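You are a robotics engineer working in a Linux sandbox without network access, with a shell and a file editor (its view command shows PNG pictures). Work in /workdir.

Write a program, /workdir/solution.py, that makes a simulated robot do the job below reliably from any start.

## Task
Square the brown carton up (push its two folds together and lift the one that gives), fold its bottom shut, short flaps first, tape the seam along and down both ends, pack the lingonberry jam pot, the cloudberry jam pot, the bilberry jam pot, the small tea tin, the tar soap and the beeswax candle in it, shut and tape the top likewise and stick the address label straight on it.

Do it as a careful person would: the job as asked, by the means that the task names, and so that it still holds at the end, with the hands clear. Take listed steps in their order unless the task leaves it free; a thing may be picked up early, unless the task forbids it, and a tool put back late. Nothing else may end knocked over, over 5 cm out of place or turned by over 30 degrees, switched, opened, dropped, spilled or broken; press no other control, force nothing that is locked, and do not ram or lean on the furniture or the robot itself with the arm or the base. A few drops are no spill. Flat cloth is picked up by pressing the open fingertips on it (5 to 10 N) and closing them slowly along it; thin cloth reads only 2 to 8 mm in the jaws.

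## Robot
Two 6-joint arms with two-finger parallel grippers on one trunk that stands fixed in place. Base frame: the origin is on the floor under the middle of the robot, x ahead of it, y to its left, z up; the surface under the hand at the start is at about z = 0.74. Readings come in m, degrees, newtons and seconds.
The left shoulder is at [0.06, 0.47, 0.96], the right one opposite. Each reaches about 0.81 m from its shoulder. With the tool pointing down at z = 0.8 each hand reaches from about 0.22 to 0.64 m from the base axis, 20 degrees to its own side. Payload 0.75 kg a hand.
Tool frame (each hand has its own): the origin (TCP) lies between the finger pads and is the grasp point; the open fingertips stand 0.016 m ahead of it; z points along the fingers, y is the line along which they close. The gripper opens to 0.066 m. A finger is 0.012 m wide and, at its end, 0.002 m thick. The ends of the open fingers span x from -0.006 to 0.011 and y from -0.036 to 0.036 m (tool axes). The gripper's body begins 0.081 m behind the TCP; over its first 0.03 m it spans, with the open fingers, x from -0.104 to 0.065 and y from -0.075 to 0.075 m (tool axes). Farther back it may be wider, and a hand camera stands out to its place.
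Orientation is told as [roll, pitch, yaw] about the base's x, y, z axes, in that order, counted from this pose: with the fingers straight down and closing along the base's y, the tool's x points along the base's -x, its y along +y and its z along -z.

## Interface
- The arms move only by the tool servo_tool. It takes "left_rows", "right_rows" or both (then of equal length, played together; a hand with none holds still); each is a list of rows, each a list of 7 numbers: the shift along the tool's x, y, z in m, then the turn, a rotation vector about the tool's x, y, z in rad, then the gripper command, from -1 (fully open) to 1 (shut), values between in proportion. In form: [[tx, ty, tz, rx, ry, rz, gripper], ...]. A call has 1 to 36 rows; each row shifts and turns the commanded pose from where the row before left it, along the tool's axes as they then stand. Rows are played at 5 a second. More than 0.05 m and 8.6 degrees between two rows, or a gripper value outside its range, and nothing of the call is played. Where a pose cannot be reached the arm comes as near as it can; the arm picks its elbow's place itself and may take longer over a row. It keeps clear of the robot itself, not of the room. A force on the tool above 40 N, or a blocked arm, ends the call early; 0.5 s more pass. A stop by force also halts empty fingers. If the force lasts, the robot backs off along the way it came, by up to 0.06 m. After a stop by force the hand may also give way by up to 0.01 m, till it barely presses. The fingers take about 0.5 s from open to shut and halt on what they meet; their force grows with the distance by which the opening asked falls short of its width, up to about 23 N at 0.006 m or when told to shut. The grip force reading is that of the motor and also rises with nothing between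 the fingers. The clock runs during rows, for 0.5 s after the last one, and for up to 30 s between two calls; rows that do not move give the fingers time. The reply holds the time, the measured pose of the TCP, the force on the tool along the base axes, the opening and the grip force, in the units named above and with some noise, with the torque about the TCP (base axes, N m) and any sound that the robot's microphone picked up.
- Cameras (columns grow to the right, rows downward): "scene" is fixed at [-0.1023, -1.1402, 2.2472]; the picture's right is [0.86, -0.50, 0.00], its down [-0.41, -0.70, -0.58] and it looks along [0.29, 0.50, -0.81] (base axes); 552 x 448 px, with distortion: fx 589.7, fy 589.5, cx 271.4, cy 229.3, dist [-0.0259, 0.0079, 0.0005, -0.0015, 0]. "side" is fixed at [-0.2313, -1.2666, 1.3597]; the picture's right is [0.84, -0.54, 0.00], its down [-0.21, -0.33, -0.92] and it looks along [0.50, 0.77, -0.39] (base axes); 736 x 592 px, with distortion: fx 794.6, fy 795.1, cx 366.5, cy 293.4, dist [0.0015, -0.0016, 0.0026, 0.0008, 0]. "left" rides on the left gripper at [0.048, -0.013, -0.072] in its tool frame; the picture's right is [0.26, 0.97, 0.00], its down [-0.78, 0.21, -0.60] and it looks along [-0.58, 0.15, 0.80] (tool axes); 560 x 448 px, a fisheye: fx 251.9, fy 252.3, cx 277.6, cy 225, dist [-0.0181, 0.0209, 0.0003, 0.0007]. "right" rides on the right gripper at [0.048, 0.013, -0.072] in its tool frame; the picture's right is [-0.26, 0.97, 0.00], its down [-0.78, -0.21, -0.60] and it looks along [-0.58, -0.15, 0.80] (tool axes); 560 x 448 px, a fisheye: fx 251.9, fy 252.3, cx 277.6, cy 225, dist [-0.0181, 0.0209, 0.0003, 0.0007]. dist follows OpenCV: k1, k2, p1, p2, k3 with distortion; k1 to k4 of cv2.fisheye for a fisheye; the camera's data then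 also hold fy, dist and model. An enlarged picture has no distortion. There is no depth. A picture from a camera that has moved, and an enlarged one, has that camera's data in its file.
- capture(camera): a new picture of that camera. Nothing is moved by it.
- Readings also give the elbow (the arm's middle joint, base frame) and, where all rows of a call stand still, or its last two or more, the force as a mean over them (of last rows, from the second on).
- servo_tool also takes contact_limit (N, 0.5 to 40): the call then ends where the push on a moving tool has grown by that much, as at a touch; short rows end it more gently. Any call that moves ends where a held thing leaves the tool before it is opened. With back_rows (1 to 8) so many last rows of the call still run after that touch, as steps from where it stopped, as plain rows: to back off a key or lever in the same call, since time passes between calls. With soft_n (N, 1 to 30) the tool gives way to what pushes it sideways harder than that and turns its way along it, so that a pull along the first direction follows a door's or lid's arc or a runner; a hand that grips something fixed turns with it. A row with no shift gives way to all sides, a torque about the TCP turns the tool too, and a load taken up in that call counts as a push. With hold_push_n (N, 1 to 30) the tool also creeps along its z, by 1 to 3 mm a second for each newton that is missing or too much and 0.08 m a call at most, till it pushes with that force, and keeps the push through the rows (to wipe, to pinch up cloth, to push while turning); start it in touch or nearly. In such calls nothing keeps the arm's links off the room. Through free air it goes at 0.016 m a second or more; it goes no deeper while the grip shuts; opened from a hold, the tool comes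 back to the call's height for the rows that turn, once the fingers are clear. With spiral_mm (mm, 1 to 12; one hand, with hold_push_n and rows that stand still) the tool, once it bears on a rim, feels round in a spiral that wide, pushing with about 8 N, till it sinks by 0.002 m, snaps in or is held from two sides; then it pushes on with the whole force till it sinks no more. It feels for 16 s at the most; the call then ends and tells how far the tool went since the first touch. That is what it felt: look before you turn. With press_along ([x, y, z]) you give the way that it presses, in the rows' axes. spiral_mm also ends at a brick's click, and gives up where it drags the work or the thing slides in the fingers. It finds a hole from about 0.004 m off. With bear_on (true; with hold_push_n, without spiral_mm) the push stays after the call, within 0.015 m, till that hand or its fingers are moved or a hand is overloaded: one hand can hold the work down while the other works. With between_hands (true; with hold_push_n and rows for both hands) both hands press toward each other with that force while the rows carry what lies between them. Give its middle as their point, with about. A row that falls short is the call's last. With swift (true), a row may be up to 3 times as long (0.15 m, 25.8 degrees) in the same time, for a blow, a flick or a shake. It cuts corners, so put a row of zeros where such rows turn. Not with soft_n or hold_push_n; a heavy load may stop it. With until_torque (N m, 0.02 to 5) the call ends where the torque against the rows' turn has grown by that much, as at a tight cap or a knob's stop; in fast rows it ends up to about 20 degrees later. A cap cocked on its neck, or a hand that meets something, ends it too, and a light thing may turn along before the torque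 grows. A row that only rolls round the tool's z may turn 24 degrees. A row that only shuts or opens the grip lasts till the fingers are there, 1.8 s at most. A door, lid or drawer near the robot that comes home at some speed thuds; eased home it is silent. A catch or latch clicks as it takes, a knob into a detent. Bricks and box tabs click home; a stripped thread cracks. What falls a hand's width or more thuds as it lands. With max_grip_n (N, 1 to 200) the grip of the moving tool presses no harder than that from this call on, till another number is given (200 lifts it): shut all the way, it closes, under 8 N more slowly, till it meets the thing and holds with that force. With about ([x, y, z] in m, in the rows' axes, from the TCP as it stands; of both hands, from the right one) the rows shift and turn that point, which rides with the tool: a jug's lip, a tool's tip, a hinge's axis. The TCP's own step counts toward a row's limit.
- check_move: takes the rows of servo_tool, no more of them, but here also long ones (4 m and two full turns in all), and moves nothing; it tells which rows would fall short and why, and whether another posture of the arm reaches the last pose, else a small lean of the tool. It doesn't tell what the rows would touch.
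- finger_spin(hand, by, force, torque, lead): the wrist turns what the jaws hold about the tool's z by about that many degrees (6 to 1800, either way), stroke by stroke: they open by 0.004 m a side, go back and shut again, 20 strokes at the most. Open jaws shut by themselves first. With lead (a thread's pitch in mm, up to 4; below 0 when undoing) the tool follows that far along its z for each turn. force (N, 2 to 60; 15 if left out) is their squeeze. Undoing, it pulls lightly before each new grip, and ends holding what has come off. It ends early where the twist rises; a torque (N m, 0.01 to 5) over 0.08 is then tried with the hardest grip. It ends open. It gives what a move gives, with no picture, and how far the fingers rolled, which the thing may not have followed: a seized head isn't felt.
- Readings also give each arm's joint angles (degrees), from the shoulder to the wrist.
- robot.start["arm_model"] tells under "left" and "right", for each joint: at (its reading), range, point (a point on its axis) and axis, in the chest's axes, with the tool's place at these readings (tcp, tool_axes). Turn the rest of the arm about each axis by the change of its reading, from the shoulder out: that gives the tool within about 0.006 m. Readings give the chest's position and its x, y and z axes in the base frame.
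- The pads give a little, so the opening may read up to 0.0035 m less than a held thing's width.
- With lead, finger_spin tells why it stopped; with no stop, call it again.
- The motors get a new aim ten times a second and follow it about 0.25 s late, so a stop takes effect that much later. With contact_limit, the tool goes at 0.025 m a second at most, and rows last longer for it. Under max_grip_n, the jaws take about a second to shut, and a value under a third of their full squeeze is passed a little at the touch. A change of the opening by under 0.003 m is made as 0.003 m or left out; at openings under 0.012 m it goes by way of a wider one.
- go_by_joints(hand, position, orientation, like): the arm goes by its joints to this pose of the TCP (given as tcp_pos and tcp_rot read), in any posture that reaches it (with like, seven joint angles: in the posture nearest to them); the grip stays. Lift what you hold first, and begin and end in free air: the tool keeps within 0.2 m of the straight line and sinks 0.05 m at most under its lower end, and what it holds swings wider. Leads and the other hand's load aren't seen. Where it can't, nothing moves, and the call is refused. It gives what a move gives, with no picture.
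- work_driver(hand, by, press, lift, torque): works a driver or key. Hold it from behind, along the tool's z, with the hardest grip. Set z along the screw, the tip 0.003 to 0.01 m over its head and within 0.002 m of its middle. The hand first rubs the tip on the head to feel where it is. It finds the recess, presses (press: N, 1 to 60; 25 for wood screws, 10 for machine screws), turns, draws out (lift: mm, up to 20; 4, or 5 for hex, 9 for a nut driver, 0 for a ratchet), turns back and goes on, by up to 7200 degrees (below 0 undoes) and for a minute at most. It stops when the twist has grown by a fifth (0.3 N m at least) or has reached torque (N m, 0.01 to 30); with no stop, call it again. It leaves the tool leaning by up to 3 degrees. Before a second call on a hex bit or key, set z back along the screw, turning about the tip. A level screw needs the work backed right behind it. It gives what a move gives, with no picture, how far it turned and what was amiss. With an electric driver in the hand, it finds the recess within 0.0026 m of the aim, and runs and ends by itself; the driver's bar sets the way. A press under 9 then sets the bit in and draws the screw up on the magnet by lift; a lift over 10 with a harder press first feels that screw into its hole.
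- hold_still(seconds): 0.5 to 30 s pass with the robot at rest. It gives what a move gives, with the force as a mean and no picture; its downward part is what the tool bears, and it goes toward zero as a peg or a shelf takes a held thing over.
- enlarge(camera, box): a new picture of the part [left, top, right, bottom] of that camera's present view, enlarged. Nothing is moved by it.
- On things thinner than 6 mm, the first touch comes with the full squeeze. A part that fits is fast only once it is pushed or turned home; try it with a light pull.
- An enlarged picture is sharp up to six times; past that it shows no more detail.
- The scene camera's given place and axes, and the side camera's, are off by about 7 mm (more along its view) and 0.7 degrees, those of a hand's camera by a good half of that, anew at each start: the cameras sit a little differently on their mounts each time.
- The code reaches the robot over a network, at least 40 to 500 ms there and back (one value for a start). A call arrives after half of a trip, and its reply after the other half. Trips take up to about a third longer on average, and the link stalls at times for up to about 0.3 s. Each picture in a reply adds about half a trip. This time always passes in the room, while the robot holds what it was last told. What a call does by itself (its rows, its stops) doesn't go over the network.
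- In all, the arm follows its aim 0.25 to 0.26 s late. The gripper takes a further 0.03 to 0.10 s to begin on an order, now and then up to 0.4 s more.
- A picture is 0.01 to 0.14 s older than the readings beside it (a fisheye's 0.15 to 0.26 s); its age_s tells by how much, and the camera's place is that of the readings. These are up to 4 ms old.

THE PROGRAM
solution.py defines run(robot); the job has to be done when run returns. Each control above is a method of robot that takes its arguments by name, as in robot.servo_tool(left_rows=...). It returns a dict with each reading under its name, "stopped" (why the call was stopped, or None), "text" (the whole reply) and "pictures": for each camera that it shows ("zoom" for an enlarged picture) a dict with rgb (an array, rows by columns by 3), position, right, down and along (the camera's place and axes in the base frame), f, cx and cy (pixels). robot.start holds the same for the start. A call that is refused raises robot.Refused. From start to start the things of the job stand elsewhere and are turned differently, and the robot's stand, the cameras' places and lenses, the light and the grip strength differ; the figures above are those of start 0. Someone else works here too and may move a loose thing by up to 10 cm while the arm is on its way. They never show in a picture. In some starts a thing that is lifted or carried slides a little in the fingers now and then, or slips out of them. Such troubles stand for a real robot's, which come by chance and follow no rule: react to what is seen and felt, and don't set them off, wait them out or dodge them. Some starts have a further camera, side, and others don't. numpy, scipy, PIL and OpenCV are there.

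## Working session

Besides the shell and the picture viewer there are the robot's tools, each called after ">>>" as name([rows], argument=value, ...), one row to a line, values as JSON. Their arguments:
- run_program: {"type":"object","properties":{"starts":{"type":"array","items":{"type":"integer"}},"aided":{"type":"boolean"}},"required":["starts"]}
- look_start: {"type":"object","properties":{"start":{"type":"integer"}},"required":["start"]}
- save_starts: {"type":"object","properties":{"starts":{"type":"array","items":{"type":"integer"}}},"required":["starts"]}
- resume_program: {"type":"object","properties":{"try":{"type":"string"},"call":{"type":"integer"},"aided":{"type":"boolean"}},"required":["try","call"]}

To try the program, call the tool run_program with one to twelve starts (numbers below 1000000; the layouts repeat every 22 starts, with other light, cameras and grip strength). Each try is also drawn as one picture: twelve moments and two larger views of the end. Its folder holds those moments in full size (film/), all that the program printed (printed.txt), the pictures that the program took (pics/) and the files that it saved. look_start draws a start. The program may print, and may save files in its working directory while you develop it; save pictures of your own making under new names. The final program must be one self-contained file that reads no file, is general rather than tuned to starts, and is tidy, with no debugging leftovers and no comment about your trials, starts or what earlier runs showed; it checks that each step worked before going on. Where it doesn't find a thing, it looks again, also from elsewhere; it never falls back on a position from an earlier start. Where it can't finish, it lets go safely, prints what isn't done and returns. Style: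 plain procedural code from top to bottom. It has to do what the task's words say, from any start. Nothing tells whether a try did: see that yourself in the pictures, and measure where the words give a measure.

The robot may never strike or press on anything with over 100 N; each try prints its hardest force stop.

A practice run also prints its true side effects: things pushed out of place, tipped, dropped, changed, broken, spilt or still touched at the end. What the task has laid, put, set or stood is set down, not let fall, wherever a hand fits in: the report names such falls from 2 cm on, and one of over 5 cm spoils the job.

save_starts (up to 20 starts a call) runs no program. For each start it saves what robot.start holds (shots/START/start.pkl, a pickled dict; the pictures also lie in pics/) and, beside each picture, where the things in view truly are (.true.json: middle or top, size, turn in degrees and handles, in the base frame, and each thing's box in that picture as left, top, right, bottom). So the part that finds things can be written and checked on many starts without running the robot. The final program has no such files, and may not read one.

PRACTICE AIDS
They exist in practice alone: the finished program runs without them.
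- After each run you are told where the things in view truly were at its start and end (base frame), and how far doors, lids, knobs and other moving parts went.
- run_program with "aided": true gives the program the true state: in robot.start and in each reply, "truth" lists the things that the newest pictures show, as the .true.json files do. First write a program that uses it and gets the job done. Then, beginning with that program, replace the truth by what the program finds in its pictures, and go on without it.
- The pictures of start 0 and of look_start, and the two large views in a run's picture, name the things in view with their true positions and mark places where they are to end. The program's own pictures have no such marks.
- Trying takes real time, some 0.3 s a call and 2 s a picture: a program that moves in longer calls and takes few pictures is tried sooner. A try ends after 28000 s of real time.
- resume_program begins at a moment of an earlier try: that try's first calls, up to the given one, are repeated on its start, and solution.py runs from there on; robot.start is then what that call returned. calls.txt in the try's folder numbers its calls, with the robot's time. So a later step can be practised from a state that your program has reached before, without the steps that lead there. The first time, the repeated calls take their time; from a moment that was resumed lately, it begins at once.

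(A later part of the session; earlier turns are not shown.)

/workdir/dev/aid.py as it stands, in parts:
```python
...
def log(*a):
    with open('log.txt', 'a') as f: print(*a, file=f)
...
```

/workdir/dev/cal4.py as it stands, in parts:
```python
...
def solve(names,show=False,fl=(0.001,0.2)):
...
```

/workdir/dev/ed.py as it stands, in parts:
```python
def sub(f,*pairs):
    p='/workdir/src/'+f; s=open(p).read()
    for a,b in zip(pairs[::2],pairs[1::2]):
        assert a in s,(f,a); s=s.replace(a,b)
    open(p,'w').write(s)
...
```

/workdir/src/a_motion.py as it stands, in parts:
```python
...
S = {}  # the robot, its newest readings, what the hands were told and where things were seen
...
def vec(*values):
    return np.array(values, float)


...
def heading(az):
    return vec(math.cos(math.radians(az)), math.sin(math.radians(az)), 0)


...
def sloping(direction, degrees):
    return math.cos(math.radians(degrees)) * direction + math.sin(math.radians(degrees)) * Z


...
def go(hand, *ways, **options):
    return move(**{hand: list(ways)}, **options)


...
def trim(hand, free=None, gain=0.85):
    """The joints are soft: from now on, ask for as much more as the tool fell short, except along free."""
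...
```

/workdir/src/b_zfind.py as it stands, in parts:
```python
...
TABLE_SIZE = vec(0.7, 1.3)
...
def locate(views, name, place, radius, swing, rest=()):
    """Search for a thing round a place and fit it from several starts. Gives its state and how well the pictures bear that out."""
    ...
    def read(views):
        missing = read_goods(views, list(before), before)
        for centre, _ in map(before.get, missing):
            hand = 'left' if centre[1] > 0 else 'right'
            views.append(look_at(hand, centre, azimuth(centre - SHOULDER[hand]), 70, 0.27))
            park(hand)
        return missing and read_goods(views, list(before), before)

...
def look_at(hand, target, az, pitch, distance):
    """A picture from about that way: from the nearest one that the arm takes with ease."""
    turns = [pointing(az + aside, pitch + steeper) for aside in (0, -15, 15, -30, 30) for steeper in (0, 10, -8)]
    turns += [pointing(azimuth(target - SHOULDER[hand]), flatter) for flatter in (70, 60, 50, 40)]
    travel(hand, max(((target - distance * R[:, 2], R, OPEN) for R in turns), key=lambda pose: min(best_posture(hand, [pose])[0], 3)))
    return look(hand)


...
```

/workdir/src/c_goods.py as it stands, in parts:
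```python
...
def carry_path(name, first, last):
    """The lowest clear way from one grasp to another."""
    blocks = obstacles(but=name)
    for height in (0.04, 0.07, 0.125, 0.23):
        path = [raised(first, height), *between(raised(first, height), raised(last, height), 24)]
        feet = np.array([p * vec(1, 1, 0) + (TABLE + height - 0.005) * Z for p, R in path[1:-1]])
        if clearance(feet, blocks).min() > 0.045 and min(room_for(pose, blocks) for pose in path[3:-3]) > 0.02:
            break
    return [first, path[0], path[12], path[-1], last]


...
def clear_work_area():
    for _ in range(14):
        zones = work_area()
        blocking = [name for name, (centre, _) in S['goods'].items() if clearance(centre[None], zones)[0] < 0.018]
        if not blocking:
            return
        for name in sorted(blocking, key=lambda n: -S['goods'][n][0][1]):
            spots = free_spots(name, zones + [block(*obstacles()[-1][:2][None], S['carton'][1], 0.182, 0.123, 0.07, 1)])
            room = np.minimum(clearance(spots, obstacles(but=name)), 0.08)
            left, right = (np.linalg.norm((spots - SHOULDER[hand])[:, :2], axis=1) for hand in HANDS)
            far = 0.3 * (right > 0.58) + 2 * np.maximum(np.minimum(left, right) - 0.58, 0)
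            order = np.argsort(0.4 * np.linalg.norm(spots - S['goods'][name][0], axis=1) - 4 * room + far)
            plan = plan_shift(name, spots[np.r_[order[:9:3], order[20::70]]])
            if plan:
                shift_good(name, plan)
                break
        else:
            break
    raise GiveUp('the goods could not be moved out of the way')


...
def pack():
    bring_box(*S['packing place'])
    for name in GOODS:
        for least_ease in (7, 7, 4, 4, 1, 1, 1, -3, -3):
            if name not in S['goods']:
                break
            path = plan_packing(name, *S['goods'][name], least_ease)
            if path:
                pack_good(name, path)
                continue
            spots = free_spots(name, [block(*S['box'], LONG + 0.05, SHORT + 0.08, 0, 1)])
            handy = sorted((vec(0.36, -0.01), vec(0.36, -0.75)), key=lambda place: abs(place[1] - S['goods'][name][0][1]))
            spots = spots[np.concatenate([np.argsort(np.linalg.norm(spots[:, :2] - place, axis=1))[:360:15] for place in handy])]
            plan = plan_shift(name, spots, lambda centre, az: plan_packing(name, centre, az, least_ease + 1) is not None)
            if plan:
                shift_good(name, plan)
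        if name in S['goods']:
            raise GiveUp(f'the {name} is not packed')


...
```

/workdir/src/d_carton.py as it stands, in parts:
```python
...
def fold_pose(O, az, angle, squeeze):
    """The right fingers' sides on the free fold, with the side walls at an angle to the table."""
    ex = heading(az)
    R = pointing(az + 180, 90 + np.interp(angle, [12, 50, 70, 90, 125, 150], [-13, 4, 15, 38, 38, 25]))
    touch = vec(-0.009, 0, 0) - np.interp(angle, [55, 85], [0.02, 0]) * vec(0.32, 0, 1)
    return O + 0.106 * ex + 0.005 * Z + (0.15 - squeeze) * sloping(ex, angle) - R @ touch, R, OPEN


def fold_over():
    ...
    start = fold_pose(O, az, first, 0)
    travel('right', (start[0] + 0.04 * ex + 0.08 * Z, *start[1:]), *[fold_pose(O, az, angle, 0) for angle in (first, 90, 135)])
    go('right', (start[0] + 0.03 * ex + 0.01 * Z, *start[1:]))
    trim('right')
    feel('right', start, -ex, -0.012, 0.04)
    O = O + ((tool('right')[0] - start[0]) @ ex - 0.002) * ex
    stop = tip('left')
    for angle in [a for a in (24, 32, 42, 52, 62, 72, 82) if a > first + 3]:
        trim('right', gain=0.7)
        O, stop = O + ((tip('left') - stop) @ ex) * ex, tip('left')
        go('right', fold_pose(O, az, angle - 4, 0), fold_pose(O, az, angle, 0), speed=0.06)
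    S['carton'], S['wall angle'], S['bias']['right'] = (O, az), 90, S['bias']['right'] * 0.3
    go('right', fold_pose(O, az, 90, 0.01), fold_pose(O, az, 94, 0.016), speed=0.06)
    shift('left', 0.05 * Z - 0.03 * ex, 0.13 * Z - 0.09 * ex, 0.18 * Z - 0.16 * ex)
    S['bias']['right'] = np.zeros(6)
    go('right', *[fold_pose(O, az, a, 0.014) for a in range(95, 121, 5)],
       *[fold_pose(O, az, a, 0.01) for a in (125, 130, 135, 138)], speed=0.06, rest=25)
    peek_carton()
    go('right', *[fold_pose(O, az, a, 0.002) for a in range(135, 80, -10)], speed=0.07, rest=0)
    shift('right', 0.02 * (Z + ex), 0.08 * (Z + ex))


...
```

```bash
cd /workdir && cat src/b_zfind.py
```

```text
# ---------------------------------------------------------------- finding things

SURVEY = {  # x, y, azimuth and pitch of the hands for a first look round
    'left': ((0.34, 0.28, 0, 90), (0.42, 0.18, 0, 72), (0.3, 0.04, 0, 90), (0.44, 0.2, -90, 55), (0.4, 0.0, -70, 60)),
    'right': ((0.34, -0.8, 0, 90), (0.42, -0.62, 0, 72), (0.34, -0.5, 0, 90), (0.42, -0.45, -90, 65), (0.45, -0.38, 0, 55),
              (0.42, -0.27, 0, 72), (0.3, -0.17, 0, 90), (0.42, -0.25, 80, 55))}
LANDMARKS = {  # a height on the thing, its colour there and the azimuths to try
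    'flat': (0.005, 'card', range(-150, 30, 5)), 'gun': (0.05, 'orange', range(-180, 180, 6)),
    'label': (0.075, 'white', range(-90, 90, 6)), 'sheet': (0.005, 'white', range(-20, 21, 4)),
    'tar soap': (0.026, 'card', range(-90, 90, 12)), 'beeswax candle': (0.05, 'yellow', [0])}
TABLE_SIZE = vec(0.7, 1.3)
FLAPS = ('right', 'far', 'left', 'near')
ALL_OPEN, ALL_SHUT = dict.fromkeys(FLAPS, 0), dict.fromkeys(FLAPS, 90)


def grid(*axes):
    return np.stack(np.meshgrid(*axes, indexing='ij'), axis=-1).reshape(-1, len(axes)).astype(float)


def around(centre, radius, step):
    return vec(centre[0], centre[1], TABLE) + grid(*2 * [np.arange(-radius, radius + 1e-6, step)], [0])


def place_of(state):
    return vec(state[0], state[1], TABLE), float(state[2])


def spot(views, name, spots):
    """The best rating for a landmark among spots on the table, and its state."""
    height, colour, azimuths = LANDMARKS[name]
    near = sum(pixels(cv2.dilate(in_sight(view, colour), np.ones((13, 13))), project(view, spots + height * Z)) for view in views)
    if near.max() < 0.8:
        return 0, None
    return best_state(views, name, spots[near >= 0.8], azimuths)


def take_bearings(views):
    """Find the landmarks picture by picture, then let those seen more than once tell the arms' offsets."""
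    spots, guesses, paired = grid(np.arange(0.22, 0.86, 0.008), np.arange(-1, 0.5, 0.008), [TABLE]), {}, []
    for name in ('flat', 'gun', 'label', 'beeswax candle'):
        sightings = []
        for view in views:
            rating, state = spot([view], name, spots)
            if rating > 0.45:
                state, support = fit([view], {name: state})[name]
                sightings += [(rating * support, state, match(view, name, state, 1.5))] if support > 0.6 else []
        if sightings:
            guesses[name] = best = max(sightings, key=lambda s: s[0])[1]
            paired += [m for _, state, m in sightings if np.linalg.norm(state[:2] - best[:2]) < 0.07 and abs(state[2] - best[2]) < 20]
    found = fit(views, guesses, paired=paired, learn=True) if guesses else {}
    return {name: state for name, (state, support) in found.items() if support > 0.5}


def find_table(views):
    """The table's near right corner: where a top of its size covers the most of its colour."""
    xs, ys = np.arange(0.1, 1.1, 0.005), np.arange(-1.25, 0.65, 0.005)
    spots = grid(xs, ys, [TABLE])
    seen = sum(pixels(view['free'], project(view, spots)) for view in views)
    red = sum(pixels(in_sight(view, 'table'), project(view, spots)) for view in views)
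    sums = cv2.integral((np.minimum(red / (seen + 0.2), 0.6) - 0.3 * np.minimum(seen, 1)).reshape(len(xs), -1))
    i, j = np.round(TABLE_SIZE / 0.005).astype(int)
    covered = sums[i:, j:] - sums[:-i, j:] - sums[i:, :-j] + sums[:-i, :-j]
    if covered.max() < 0.03 * i * j:
        raise GiveUp('the table is not to be seen')
    return vec(xs[0], ys[0]) + 0.005 * (np.array(np.unravel_index(covered.argmax(), covered.shape)) - 0.5)


def table_spots(margin):
    return grid(*[np.arange(low + margin, low + size - margin, 0.005) for low, size in zip(S['table'], TABLE_SIZE)], [TABLE])


def side_colours(views, place):
    """How much of a can's side is seen in each good's colour."""
    shares, seen = np.zeros(len(GOODS)), 1
    for view in views:
        way = view['eye'] - vec(place[0], place[1], TABLE)
        heights = [h for h in np.arange(0.006, 0.05, 0.004) if (0.065 - h) * np.linalg.norm(way[:2]) > 0.006 * way[2]]
        if heights:
            side = np.concatenate([arc(vec(place[0], place[1], TABLE + h), 0.021, azimuth(way) - 60, azimuth(way) + 60, 7) for h in heights])
            uv = project(view, side)
            shares += [pixels(view[colour], uv) @ pixels(view['free'], uv) for _, _, colour in GOODS.values()]
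            seen += (pixels(view['free'], uv) * (1 - pixels(view['white'], uv))).sum()
    return dict(zip(GOODS, shares / seen))


def spot_cans(views, names, spots):
    """Where the round goods of these names stand among spots, as far as they are seen."""
    places, peaks = spots * (1, 1, 0), []
    rating = search(views, 'cloudberry jam pot', np.median(places, axis=0), places)
    while rating.max() > 0.2 and len(peaks) < 10:
        peaks.append((places[rating.argmax()], rating.max()))
        rating[np.linalg.norm(places - peaks[-1][0], axis=1) < 0.045] = 0
    scores = np.array([[good * (0.25 + side_colours(views, place)[name]) for place, good in peaks] for name in names]).reshape(len(names), -1)
    return {names[i]: peaks[j][0] for i, j in zip(*linear_sum_assignment(-scores)) if scores[i, j] > 0.11}


def right_way_round(views, state):
    """The flat carton's state, or its half turn: the slits between the flaps lie 0.15 m from the first fold."""
    def brightness(s):
        (c, az), lows = place_of(s), []
        points = c + 0.009 * Z + grid(np.arange(0.037, 0.056, 0.002), [-0.1, -0.085, -0.07, 0.07, 0.085, 0.1]) @ axes_of(az)
        for view in views:
            uv = project(view, points).reshape(-1, 6, 2)
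            lows += list(pixels(view['tint'], uv)[..., 2].min(axis=0)[pixels(view['free'], uv).min(axis=0) > 0.9])
        return np.mean(lows) if lows else 4.4

    return min(state, state + vec(*0.15 * heading(state[2])[:2], 180), key=brightness)


def shading(view, name, state):
    """How well the carton's faces cover the picture's card: their outsides are lit, the walls' insides dark."""
    faces, painted = [face for _, face in shape(name, state, view['eye'])], np.zeros(view['free'].shape, np.uint8)
    for k in np.argsort([-np.linalg.norm(face.mean(axis=0) - view['eye']) for face in faces]):
        corners, share = faces[k], np.linspace(0, 0.8, 5)[:, None, None]
        outline = project(view, corners + share * (np.roll(corners, -1, axis=0) - corners)).transpose(1, 0, 2).reshape(-1, 2)
        outside = np.cross(corners[1] - corners[0], corners[3] - corners[0]) @ (view['eye'] - corners[0]) > 0
        cv2.fillPoly(painted, [outline.round().astype(np.int32)], 1 if outside else 2 if k % 3 == 1 else 3)
    card, dark = view['carton'] / 255, view['dark'] / 255
    likes = (2 * card - 1, 2 * np.maximum(card, dark) - 1, dark)
    return sum((like * view['free'])[painted == k + 1].sum() for k, like in enumerate(likes))


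def evidence(views, name, state):
    """How much the pictures speak for a state. Creases and faces that are seen edge on tell nothing."""
    total = 0
    for view in views:
        m = match(view, name, state, 2)
        total += (m['weight'] - 0.42) @ (np.clip(m['breadth'] / 10 - 0.4, 0, 1) * (m['rim'] | m['loose']))
        total += shading(view, name, state) / 150 if name in ('carton', 'box') else 0
    return total


def locate(views, name, place, radius, swing, rest=()):
    """Search for a thing round a place and fit it from several starts. Gives its state and how well the pictures bear that out."""
    step = min(0.01, radius / 6)
    rating, state = best_state(views, name, around(place[0], radius, step), place[1] + np.arange(-swing, swing + 1, 5), rest)
    starts = [best_state(views, name, around(state, 3 * step, step), [state[2] + turned], rest)[1] for turned in (-12, -6, 6, 12) if swing]
    fits = [(*found, evidence(views, name, found[0])) for found in (fit(views, {name: start})[name] for start in [state, *starts])]
    state, support, _ = max(fits, key=lambda f: f[2])
    return fit(views, {name: state}, (2, 1.5))[name][0], min(support, 2 * rating)


def spot_lying(views, name, centre, upright):
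    """Look for a can on its side, in ever wider circles. Gives its state if that suits the pictures better than upright."""
    spots = table_spots(0.01)
    spots = spots[clearance(spots, obstacles(but=name)) > 0.012]
    for radius, every in ((0.05, 1), (0.13, 3), (0.3, 7)):
        near = spots[np.linalg.norm(spots - centre, axis=1) < radius][::every]
        rating, state = best_state(views, 'lying ' + name, near, range(0, 180, 12)) if len(near) else (0, None)
        if rating > 0.35:
            state, support = fit(views, {'lying ' + name: state})['lying ' + name]
            log('   toppled?', name, radius, rating, state, support)
            if support > max(upright, 0.6):
                return state
    return None


def read_goods(views, names, before=None):
    """Note where these goods are. Those that stood somewhere before may have fallen over. Tells which are not seen."""
    S['goods'], S['toppled'], states, spots = {}, set(), {}, table_spots(0.005)
    spots = spots[clearance(spots, obstacles()) > 0.012]
    rating, state = spot(views, SOAP, spots) if SOAP in names else (0, None)
    if rating > 0.3:
        states[SOAP], spots = state, spots[np.linalg.norm(spots[:, :2] - state[:2], axis=1) > 0.04]
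    states.update(spot_cans(views, [name for name in names if name != SOAP], spots))
    found = fit(views, states) if states else {}
    log('   supports', {name[:6]: round(float(v[1]), 2) for name, v in found.items()})
    S['goods'] = {name: place_of(state) for name, (state, support) in found.items() if support > 0.5}
    for name in names if before else ():
        upright = found[name][1] if name in found else 0
        state = spot_lying(views, name, S['goods'].get(name, before[name])[0], upright) if name in CANS and upright < 0.75 else None
        if state is not None:
            S['goods'][name] = place_of(state)
            S['toppled'].add(name)
    return [name for name in names if name not in S['goods']]


def read_survey(views):
    """Note what the pictures show of all things. Tells which are missing."""
    learn_casts(views)
    states = take_bearings(views)
    rating, sheet = spot(views, 'sheet', grid(np.arange(0.5, 0.9, 0.008), np.arange(-0.8, 0.1, 0.008), [TABLE]))
    states.update({'sheet': sheet} if rating > 0.3 else {})
    missing = [name for name in ('flat', 'gun', 'label', 'sheet') if name not in states]
    if missing:
        return missing
    S.update({name: place_of(states[name]) for name in ('gun', 'label', 'sheet')})
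    S['carton'], S['wall angle'], S['table'] = place_of(right_way_round(views, states['flat'])), 2, find_table(views)
    missing = read_goods(views, list(GOODS))
    states.update({name: vec(*centre[:2], az) for name, (centre, az) in S['goods'].items()}, flat=vec(*S['carton'][0][:2], S['carton'][1]))
    found = {name: place_of(state) for name, (state, _) in fit(views, states, learn=True).items()}
    S.update({name: found[name] for name in ('gun', 'label', 'sheet')}, carton=found['flat'], goods={name: found[name] for name in S['goods']})
    return missing


def look_round(read):
    """Take pictures all over the table, and more from elsewhere as long as read finds something missing in them."""
    views = []
    for aside in (0 * Z, vec(0.03, 0.07, 0), vec(-0.03, -0.07, 0.02)):
        for hand, other in (HANDS, HANDS[::-1]):
            park(other)
            for x, y, az, pitch in SURVEY[hand]:
                travel(hand, (vec(x, y, 1.05) + aside, pointing(az, pitch), OPEN))
                views.append(look(hand))
        park('right')
        missing = read(views)
        if not missing:
            return
    raise GiveUp('not found: ' + ', '.join(missing))


def survey():
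    look_round(read_survey)
    choose_places()


def find_goods():
    before = dict(S['goods'])

    def read(views):
        missing = read_goods(views, list(before), before)
        for centre, _ in map(before.get, missing):
            hand = 'left' if centre[1] > 0 else 'right'
            views.append(look_at(hand, centre, azimuth(centre - SHOULDER[hand]), 70, 0.27))
            park(hand)
        return missing and read_goods(views, list(before), before)

    look_round(read)


def find_good(hand, name):
    """Look at a good from where the hand is. Tells whether it is about where it was."""
    centre, az = S['goods'][name]
    if name in S['toppled']:  # its shiny end mirrors the table, so a search would slip along it
        state, support = fit([look(hand)], {'lying ' + name: vec(*centre[:2], az)}, (5, 3, 2, 1.5))['lying ' + name]
    else:
        state, support = locate([look(hand)], name, (centre, az), 0.02, 15 * (name == SOAP))
    seen = support > 0.5 and np.linalg.norm(state[:2] - centre[:2]) < 0.025
    log('   good', name, state, round(support, 2))
    S['goods'][name] = place_of(state) if seen else S['goods'][name]
    return seen


def look_at(hand, target, az, pitch, distance):
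    """A picture from about that way: from the nearest one that the arm takes with ease."""
    turns = [pointing(az + aside, pitch + steeper) for aside in (0, -15, 15, -30, 30) for steeper in (0, 10, -8)]
    turns += [pointing(azimuth(target - SHOULDER[hand]), flatter) for flatter in (70, 60, 50, 40)]
    travel(hand, max(((target - distance * R[:, 2], R, OPEN) for R in turns), key=lambda pose: min(best_posture(hand, [pose])[0], 3)))
    return look(hand)


def find_near(hand, name, place, middle, views):
    """Make a thing out round its last place in these views, else with more of them from above."""
    for az, pitch in ((0, 90), (60, 65), (-60, 65), (None, None)):
        state, support = locate(views, name, place, 0.13, 35) if views else (None, 0)
        log('  ', name, state, round(support, 2))
        if support > 0.6:
            return place_of(state)
        if az is not None:
            views.append(look_at(hand, middle - 0.02 * X, az, pitch, 0.29))
    raise GiveUp(f'lost sight of the {name}')


def find_carton():
    O, az = S['carton']
    S['carton'] = find_near('right', 'flat', (O, az), O + 0.075 * heading(az), [])


def still_there(hand, name):
    """Look for the gun or the label, first from where the hand is. Tells whether it can go on from there."""
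    before, start, views = S[name], S['aim'][hand], [look(hand)]
    state, support = locate(views, name, before, 0.015, 5)
    log('  ', name, state, round(support, 2))
    S[name] = place_of(state) if support > 0.7 else find_near(hand, name, before, before[0] + 0.03 * Z, views)
    return S['aim'][hand] is start and np.linalg.norm(S[name][0] - before[0]) < 0.02 and abs(S[name][1] - before[1]) < 6


def scan_angle(views, name, state, index, angles):
    """The state with that angle at index whose edges the pictures bear out best."""
    states = (np.r_[state[:index], angle, state[index + 1:]] for angle in angles)
    return max(states, key=lambda s: evidence(views, name, s))


def find_tube():
    """Look into the lying carton's end, for its place and the angle of its side walls."""
    (O, az), views = S['carton'], []
    for aside in (125, 70):
        views.append(look_at('right', O + 0.05 * heading(az) + 0.02 * Z, az + aside, 55, 0.35))
        found = [locate(views, 'carton', (O, az), 0.08, 15, [angle]) for angle in (4, 13, 30, 50, 70, 90, 110)]
        state = max(found, key=lambda f: f[1])[0]
        state = scan_angle(views, 'carton', state, 3, np.arange(max(3, state[3] - 20), state[3] + 20, 2))
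        state, support = fit(views, {'carton': state}, (3, 2, 1.5))['carton']
        log('   tube', state, round(support, 2))
        if support > 0.55:
            S['carton'], S['wall angle'] = place_of(state), state[3]
            return
    raise GiveUp('lost sight of the carton')


def read_box(views, radius):
    shut = min(S['flaps'].values()) >= 90
    state = locate(views, 'box', S['box'], radius, 15, [90, *(S['flaps'][k] for k in FLAPS)])[0]
    for _ in range(2):
        for k in (0, 2) if shut else (0, 2, 1, 3):
            state = scan_angle(views, 'box', state, 4 + k, [*range(30, 61, 6), 90] if shut else range(-18, 103, 6))
        state, support = fit(views, {'box': state}, (3, 2, 1.5))['box']
    return state, support


def find_box(hands=HANDS, radius=0.12, **flaps):
    """Look at the box and its upper flaps, which should now have these angles. A busy hand looks from where it is."""
    S['flaps'].update(flaps)
    (c, az), views = S['box'], []
    middle = c + (S['crease'] + FLAP * (S['flaps']['right'] < 45)) / 2 * Z
    for aside in (45, 85):
        views += [look_at(hand, middle, az + side * aside, pitch, 0.34) if hand in hands else look(hand)
                  for hand, side, pitch in zip(HANDS, (-1, 1), (52, 60))]
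        if 'left' in hands:
            park('left')
        state, support = read_box(views, radius)
        log('   box', state, round(support, 2))
        if support > 0.55:
            S['box'], S['flaps'] = place_of(state), dict(zip(FLAPS, state[4:]))
            return
    raise GiveUp('the box is not seen to stand')
```

```bash
cd /workdir && cat > /tmp/ed6.py <<'E'
exec(open('/workdir/dev/ed.py').read())
sub('d_carton.py',"""        trim('right', gain=0.7)
        O, stop""","""        spoke = sloping(ex, angle - 10)
        push = spoke @ S['now']['right_force']  # the fold sticks to the fingers, so a wrong radius is not fought
        trim('right', free=spoke if push > 8 else None, gain=0.7)
        S['bias']['right'][:3] += max(0, push - 13) / 1500 * spoke
        O, stop""",
"""    go('right', fold_pose(O, az, 90, 0.01), fold_pose(O, az, 94, 0.016), speed=0.06)
""","""    for squeeze in (0.016, 0.012, 0.008, 0.004):  # pressed on the table, the carton stays without the left hand
        if go('right', fold_pose(O, az, 90, squeeze - 0.006), fold_pose(O, az, 94, squeeze), speed=0.06):
            break
""",
"fold_pose(O, az, a, 0.014) for a in range(95, 121, 5)","fold_pose(O, az, a, squeeze - 0.002) for a in range(95, 121, 5)",
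"fold_pose(O, az, a, 0.01) for a in (125,","fold_pose(O, az, a, squeeze - 0.006) for a in (125,")
sub('b_zfind.py',"""    (O, az), views = S['carton'], []
    for aside in (125, 70):
        views.append(look_at('right', O + 0.05 * heading(az) + 0.02 * Z, az + aside, 55, 0.35))
        found = [locate(views, 'carton', (O, az), 0.08, 15, [angle]) for angle in (4, 13, 30, 50, 70, 90, 110)]
""","""    (O, az), views = S['carton'], []
    for aside, ahead, radius in ((125, 0.05, 0.08), (70, 0.05, 0.08), (125, -0.1, 0.25), (90, 0.15, 0.25)):
        views.append(look_at('right', O + ahead * heading(az) + 0.02 * Z, az + aside, 55, 0.35))
        found = [locate(views[-2:], 'carton', (O, az), radius, 15, [angle]) for angle in (4, 13, 30, 50, 70, 90, 110)]
""")
sub('c_goods.py',"for height in (0.04, 0.07, 0.125, 0.23):","for height in (0.04, 0.07, 0.095, 0.125, 0.23):",
"""            order = np.argsort(0.4 * np.linalg.norm(spots - S['goods'][name][0], axis=1) - 4 * room + far)
""","""            inside = np.minimum(spots[:, :2] - S['table'], S['table'] + TABLE_SIZE - spots[:, :2]).min(axis=1)
            order = np.argsort(0.4 * np.linalg.norm(spots - S['goods'][name][0], axis=1) - 4 * room - 3 * np.minimum(inside, 0.09) + far)
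""",
"""            handy = sorted((vec(0.36, -0.01), vec(0.36, -0.75)), key""","""            x = max(0.36, S['table'][0] + 0.09)
            handy = sorted((vec(x, -0.01), vec(x, -0.75)), key""")
E
python3 /tmp/ed6.py; cat /tmp/push.py; dev/lg.sh 093_start24 '==== *square_up' | grep -E 'flat|ERR|place_carton' | cut -c1-140 | head -30
```

```text
import sys,pickle,numpy as np,os,time
os.chdir('/tmp')
G={}; exec(open('/workdir/solution.py').read(),G); S=G['S']; G['log']=lambda *a:None
st=pickle.load(open('/workdir/shots/2/start.pkl','rb'))
class R: start=st
G['begin'](R)
S.update(pickle.load(open('/workdir/dev/scene_%s.pk'%sys.argv[1],'rb'))); S['goods']={}; S['wall angle']=2; S['toppled']=set()
G['choose_places'](); c0=S['carton']; h=G['heading']
rng=np.random.default_rng(0)
for k in range(8):
    S['carton']=c0; 
    if sys.argv[2:]: a=float(sys.argv[2]); S['carton']=(c0[0]+0.075*h(c0[1])-0.075*h(a),a)
    out=[]
    for i in range(12):
        O,az=S['carton']; m=G['misplacement'](O+0.075*h(az),az)
        p=G['best_push']() if m>0.024 else None
        if p is None: break
        O2,az2=p[1]; d=np.linalg.norm(O2-O)+abs(az2-az)*0.002
        S['carton']=(O2+rng.normal(0,0.003+0.08*d,3)*(1,1,0),az2+rng.normal(0,1+25*d))
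        O,az=S['carton']; xs=G['flat_outline'](O+0.075*h(az),az)[:,0]; S['carton']=(O+np.array([max(0,0.17-xs.min())-max(0,xs.max()-0.62),0,0]),az); out.append('%.2f,%.2f,%d'%(*S['carton'][0][:2],S['carton'][1]))
    print(len(out),'miss %.3f'%m,' '.join(out))
 flat None 0
 flat [.342 -.327 -4.487] .98
 ERR find_carton +1,+1,+0.5 wall 2/None at [.342 -.327] -4 cpu 0
[112] t210 T place_carton:1382 r p [.286 -.473 .853] e [-1 1 -3] [0 1 0] F [8 1 -2] gap 66
[118] t219 place_carton:1389 r p [.287 -.474 .761] e [-1 -1 0] [0 0 0] F [1 0 4] gap 66
[119] t222 place_carton:1391 r p [.271 -.318 .76] e [0 -8 -1] [0 0 -2] F [-4 -9 11] gap 66
[120] t224 place_carton:1391 r p [.271 -.31 .761] e [-1 -1 -1] [0 0 0] F [-5 -8 9] gap 66
[121] t226 place_carton:1393 r p [.267 -.311 .869] e [-4 -1 -7] [-1 1 2] F [1 -1 -7] gap 66
 flat None 0
 flat [.36 -.193 -21.641] .96
 ERR find_carton +0,+1,+0.4 wall 2/None at [.36 -.193] -22 cpu 0
[124] t240 T place_carton:1382 r p [.259 -.312 .851] e [-1 -1 -5] [-1 1 0] F [7 5 -3] gap 66
[130] t249 place_carton:1389 r p [.258 -.311 .762] e [-1 0 1] [0 0 0] F [0 0 4] gap 66
[131] t251 place_carton:1391 r p [.279 -.277 .76] e [-4 -5 -2] [0 1 0] F [-7 -7 4] gap 66
[132] t252 place_carton:1391 r p [.281 -.274 .761] e [-2 -2 -1] [0 0 0] F [-5 -5 2] gap 66
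[133] t255 place_carton:1393 r p [.285 -.273 .869] e [1 -1 -6] [-1 1 0] F [-1 -1 -6] gap 66
 flat None 0
 flat [.375 -.168 -26.141] .97
 ERR find_carton +2,+2,-.1 wall 2/None at [.375 -.168] -26 cpu 0
[136] t265 T place_carton:1382 r p [.254 -.285 .852] e [0 -2 -4] [-1 1 0] F [6 6 -3] gap 66
[142] t274 place_carton:1389 r p [.254 -.285 .76] e [0 -2 -2] [0 0 0] F [-1 -1 4] gap 66
[143] t276 place_carton:1391 r p [.267 -.273 .76] e [-2 -4 -2] [0 0 0] F [-5 -5 4] gap 66
[144] t278 place_carton:1391 r p [.268 -.271 .76] e [-1 -1 -2] [0 0 0] F [-4 -5 2] gap 66
[145] t280 place_carton:1393 r p [.268 -.268 .871] e [0 1 -5] [-1 1 0] F [0 0 -7] gap 66
 flat None 0
 flat [.374 -.167 -26.586] .96
 ERR find_carton +1,+1,+0.4 wall 2/None at [.374 -.167] -27 cpu 0
```

```bash
cd /workdir && cat > /tmp/pf.py <<'E'
import glob,re,numpy as np,math
n=lambda s:list(map(float,re.findall(r'-?\d+\.?\d*',s)))
D=[]
for f in sorted(glob.glob('/workdir/runs/08[7-9]*/log.txt')+glob.glob('/workdir/runs/09*/log.txt')):
    st=None;P=[]
    for l in open(f):
        if 'find_carton' in l and ' at ' in l:
            s=n(l.split(' at ')[1])[:3]
            if st is not None and len(P)>=4: D.append((f.split('/')[-2],st,P[1][:2],P[-2][:2],s))
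            st=s;P=[]
        elif 'place_carton' in l and ' p ' in l: P.append(n(l.split(' p ')[1])[:3])
        elif 'pop_open' in l: st=None
h=lambda a:np.array([math.cos(math.radians(a)),math.sin(math.radians(a))])
cr=lambda a,b:a[0]*b[1]-a[1]*b[0]
def sim(st,a,b,g,mu,w=0.034):
    az=st[2]; m=np.array(st[:2])+0.075*h(az); a,b=np.array(a),np.array(b); d=(b-a)/np.linalg.norm(b-a); ac=np.array([-d[1],d[0]])
    side=max((0,90,180,270),key=lambda s:-h(az+s)@d); depth=0.185 if side%180==0 else 0.126
    for L in np.arange(0,np.linalg.norm(b-a),0.001):
        for p in (a+L*d+w*ac,a+L*d-w*ac):
            out,al=h(az+side),h(az+side+90); r=p-m; into=depth-r@out
            if into<=0: continue
            q=np.array([-r[1],r[0]]); A=np.eye(2)+np.outer(q,q)/g**2
            f=np.linalg.solve(A,d); t=np.clip((f@al)/max(1e-6,-f@out),-mu,mu); f=-out+t*al
            f*=into/(-out@A@f); m=m+f; az+=math.degrees(q@f/g**2)
    return m,az
print(len(D))
def errs(g,mu):
    E=[]
    for nm,st,a,b,s in D:
        m,az=sim(st,a,b,g,mu); E.append([*((m-np.array(s[:2])-0.075*h(s[2]))*1000),az-s[2]])
    return np.array(E)
for g in (0.10,0.115,0.13,0.15):
    print(g,*['mu%.1f %s'%(mu,np.abs(errs(g,mu)).mean(axis=0).round(1)) for mu in (0,0.3,0.6,1.0)])
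E0,E1=errs(0.115,0),errs(0.115,1.0)
for (nm,st,a,b,s),e0,e1 in zip(D,E0,E1): print(nm[1:].replace('start',''),st,'len %.2f'%np.linalg.norm(np.subtract(a,b)),'turn',s[2]-st[2],e0.round(),e1.round())
E
python3 /tmp/pf.py
```

```text
76
0.1 mu0.0 [9.9 9.2 4.3] mu0.3 [6.7 6.5 2.8] mu0.6 [5.9 5.7 2.8] mu1.0 [6.1 5.5 2.9]
0.115 mu0.0 [9.8 9.2 3.8] mu0.3 [6.5 6.4 2.8] mu0.6 [5.8 5.6 3. ] mu1.0 [6.2 5.5 3.1]
0.13 mu0.0 [9.7 9.2 3.7] mu0.3 [6.4 6.5 3. ] mu0.6 [6.1 5.7 3.2] mu1.0 [6.4 5.5 3.3]
0.15 mu0.0 [9.7 9.3 3.5] mu0.3 [6.6 6.7 3.2] mu0.6 [6.5 5.7 3.5] mu1.0 [6.7 5.5 3.5]
87_1 [0.449, -0.273, -90.0] len 0.15 turn 9.0 [24.  0.  0.] [-9. -5.  0.]
87_1 [0.397, -0.162, -81.0] len 0.04 turn -5.0 [ 3. -2.  5.] [ 3. -2.  5.]
87_11 [0.47, -0.127, -96.0] len 0.06 turn -3.0 [19. -7.  8.] [ 19. -15.   7.]
87_11 [0.408, -0.118, -99.0] len 0.06 turn 9.0 [-11. -15.   1.] [-6. -5. -3.]
87_11 [0.435, -0.104, -90.0] len 0.02 turn -1.0 [17.  3.  5.] [13. -5.  3.]
87_5 [0.456, -0.351, -83.0] len 0.25 turn 9.0 [27.  1.  1.] [-20. -16.   5.]
87_5 [0.355, -0.145, -74.0] len 0.08 turn -14.0 [ 12. -13.  -0.] [6. 1. 4.]
87_5 [0.318, -0.135, -88.0] len 0.06 turn -1.0 [-5. -3.  1.] [-4. -3.  0.]
88_11 [0.468, -0.126, -96.0] len 0.06 turn 4.0 [14. 18.  8.] [ 5. -5.  0.]
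88_11 [0.411, -0.144, -92.0] len 0.05 turn 1.0 [-1. -5. -2.] [ 1. -5. -2.]
88_14 [0.493, -0.178, -90.0] len 0.09 turn -3.0 [ 6. -3. -1.] [ 6.  6. -1.]
88_9 [0.45, -0.205, -69.0] len 0.10 turn -19.0 [ 11. -32.  -0.] [ 2. -2.  6.]
89_11 [0.47, -0.126, -96.0] len 0.08 turn -3.0 [ 12. -13.  10.] [ 11. -17.   9.]
89_11 [0.389, -0.11, -99.0] len 0.05 turn 12.0 [-7. -7. -3.] [-2.  3. -6.]
89_11 [0.407, -0.104, -87.0] len 0.04 turn 0.0 [-2.  4.  3.] [-1.  3.  2.]
89_11 [0.418, -0.112, -88.0] len 0.03 turn -2.0 [-3. -2.  4.] [-3. -6.  2.]
89_11 [0.404, -0.054, -89.0] len 0.10 turn 8.0 [ 5.  7. -5.] [-2.  7. -1.]
89_11 [0.391, -0.136, -81.0] len 0.04 turn -2.0 [-12.  -8.  -3.] [-5. -1.  1.]
89_14 [0.493, -0.178, -90.0] len 0.11 turn -3.0 [ 7. -4.  3.] [ 7. -4.  3.]
89_9 [0.449, -0.204, -69.0] len 0.11 turn -16.0 [ 18. -42.  -3.] [ 3. -9.  6.]
89_9 [0.376, -0.17, -85.0] len 0.04 turn 0.0 [-8.  5. -2.] [-6. -1.  0.]
92_0 [0.508, -0.404, -85.0] len 0.20 turn -25.0 [-12. -63.   5.] [ 1. -8.  6.]
92_0 [0.394, -0.314, -110.0] len 0.17 turn 14.0 [50. -7.  5.] [16. 10. -8.]
92_0 [0.34, -0.171, -96.0] len 0.05 turn -4.0 [-10.  10.   0.] [-10.   6.   2.]
92_0 [0.396, -0.187, -100.0] len 0.04 turn 8.0 [ -4. -22.  -3.] [  2. -13.  -5.]
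92_0 [0.398, -0.165, -92.0] len 0.04 turn 2.0 [-10.   4.   4.] [-2. -1. -0.]
92_0 [0.406, -0.184, -90.0] len 0.03 turn 2.0 [-2. -2.  0.] [-2. -3.  0.]
92_15 [0.459, -0.398, -76.0] len 0.26 turn -26.0 [-9. -6. 20.] [-40.  -7.  11.]
92_15 [0.444, -0.174, -102.0] len 0.06 turn 1.0 [3. 3. 3.] [ 0. -4. -0.]
92_15 [0.401, -0.17, -101.0] len 0.08 turn 17.0 [  2. -39.  -3.] [ 18. -10. -10.]
92_15 [0.401, -0.132, -84.0] len 0.09 turn -10.0 [-6. -1.  7.] [ 4. -1.  1.]
92_15 [0.426, -0.198, -94.0] len 0.04 turn 2.0 [11. 11.  6.] [ 4. -4.  1.]
92_15 [0.391, -0.209, -92.0] len 0.04 turn 1.0 [ 0. -1.  1.] [-3. -0. -0.]
92_15 [0.4, -0.161, -93.0] len 0.04 turn -1.0 [-4.  4.  7.] [ 5. -1.  3.]
92_15 [0.405, -0.184, -94.0] len 0.03 turn 1.0 [ 6. -1.  2.] [ 1.  3. -0.]
92_15 [0.388, -0.116, -98.0] len 0.07 turn 2.0 [-4.  2.  4.] [-1.  0.  1.]
92_15 [0.385, -0.173, -96.0] len 0.06 turn 17.0 [  1. -21.  -7.] [  4. -14. -10.]
92_15 [0.388, -0.154, -79.0] len 0.06 turn -8.0 [12. -3.  2.] [-0. -6.  4.]
92_15 [0.384, -0.13, -94.0] len 0.06 turn -2.0 [1. 1. 2.] [1. 1. 2.]
92_15 [0.383, -0.175, -96.0] len 0.06 turn 11.0 [ -6. -10.  -1.] [-4. -4. -3.]
92_20 [0.414, -0.227, -119.0] len 0.12 turn 21.0 [11. 31.  1.] [-12.  -7.  -8.]
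92_20 [0.323, -0.235, -98.0] len 0.08 turn 9.0 [ 2. -0. -4.] [ 1.  0. -5.]
92_20 [0.314, -0.182, -89.0] len 0.02 turn -1.0 [ 0. -2. -1.] [-3. -5.  1.]
92_20 [0.315, -0.185, -90.0] len 0.03 turn 0.0 [ 0.  3. -1.] [ 2.  4. -0.]
92_20 [0.315, -0.183, -90.0] len 0.03 turn 0.0 [-1.  2. -1.] [ 1.  3. -0.]
92_3 [0.451, -0.275, -90.0] len 0.15 turn 8.0 [26. -2.  1.] [-5. -7.  1.]
92_3 [0.399, -0.161, -82.0] len 0.04 turn -3.0 [0. 4. 2.] [-2.  3.  2.]
92_5 [0.457, -0.351, -83.0] len 0.25 turn 10.0 [31.  2.  1.] [-18. -16.   5.]
92_5 [0.349, -0.142, -73.0] len 0.08 turn -13.0 [ 12. -15.  -0.] [ 5. -4.  4.]
92_5 [0.314, -0.131, -86.0] len 0.09 turn -8.0 [-7. -5.  6.] [ 1. -5.  1.]
92_5 [0.335, -0.188, -94.0] len 0.04 turn 2.0 [ 9. -3.  3.] [ 1.  2. -1.]
92_5 [0.331, -0.156, -90.0] len 0.04 turn 0.0 [-5.  0.  2.] [-2. -1.  1.]
93_24 [0.342, -0.327, -4.0] len 0.16 turn -18.0 [ 16. -29. -12.] [ 19. -30. -11.]
93_24 [0.36, -0.193, -22.0] len 0.04 turn -4.0 [ -9. -11.  -2.] [  5. -11.   0.]
93_24 [0.375, -0.168, -26.0] len 0.02 turn -1.0 [2. 0. 1.] [2. 0. 1.]
93_26 [0.428, -0.24, -86.0] len 0.13 turn -18.0 [ -1. -36.   6.] [ 4. -5.  5.]
93_26 [0.35, -0.196, -104.0] len 0.06 turn 5.0 [14. -5.  3.] [ 3.  4. -2.]
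93_26 [0.334, -0.162, -99.0] len 0.06 turn 3.0 [-17.   4.   8.] [-1. -8. -1.]
93_26 [0.345, -0.2, -96.0] len 0.05 turn 3.0 [12. -3.  4.] [ 2.  5. -1.]
93_28 [0.456, -0.194, -81.0] len 0.06 turn -2.0 [ 6. -4.  1.] [ 6. -3.  1.]
93_28 [0.405, -0.197, -83.0] len 0.08 turn -4.0 [-6. -7. -3.] [ 5. -6. -0.]
93_29 [0.395, -0.414, -93.0] len 0.26 turn 6.0 [30. -1. -1.] [ 7.  1. -6.]
93_30 [0.485, -0.348, -88.0] len 0.23 turn 8.0 [52.  8.  3.] [14.  9. -8.]
93_30 [0.38, -0.155, -80.0] len 0.05 turn -4.0 [ 4.  1. -2.] [-3. -4.  3.]
93_32 [0.468, -0.323, -92.0] len 0.08 turn -1.0 [  8. -25.  -5.] [ 7. -7.  2.]
93_32 [0.394, -0.292, -93.0] len 0.14 turn 18.0 [  6.  -6. -13.] [17. -5. -7.]
93_32 [0.367, -0.177, -75.0] len 0.07 turn -10.0 [-9. 17. -2.] [ 7. -6.  4.]
93_37 [0.462, -0.396, -76.0] len 0.27 turn -23.0 [ 6. -3. 16.] [-24.  -5.   8.]
93_37 [0.427, -0.169, -99.0] len 0.05 turn 3.0 [-14.   6.   5.] [-3. -2. -1.]
93_37 [0.435, -0.196, -96.0] len 0.06 turn 3.0 [ 8. 17.  7.] [-1. -4.  0.]
93_37 [0.392, -0.212, -93.0] len 0.05 turn 6.0 [ 8. -0. -3.] [ 8. -0. -2.]
93_37 [0.377, -0.183, -87.0] len 0.04 turn -4.0 [ 4. 10.  2.] [4. 9. 2.]
93_40 [0.502, -0.124, -90.0] len 0.09 turn -7.0 [10.  8. 12.] [  8. -12.   5.]
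93_40 [0.426, -0.137, -97.0] len 0.06 turn 5.0 [ -4. -15.   4.] [ 4. -0. -1.]
93_40 [0.446, -0.123, -92.0] len 0.04 turn 0.0 [-5. -1.  3.] [-3. -2.  1.]
93_40 [0.451, -0.149, -92.0] len 0.03 turn 3.0 [12.  5.  3.] [ 7. -6.  1.]
```

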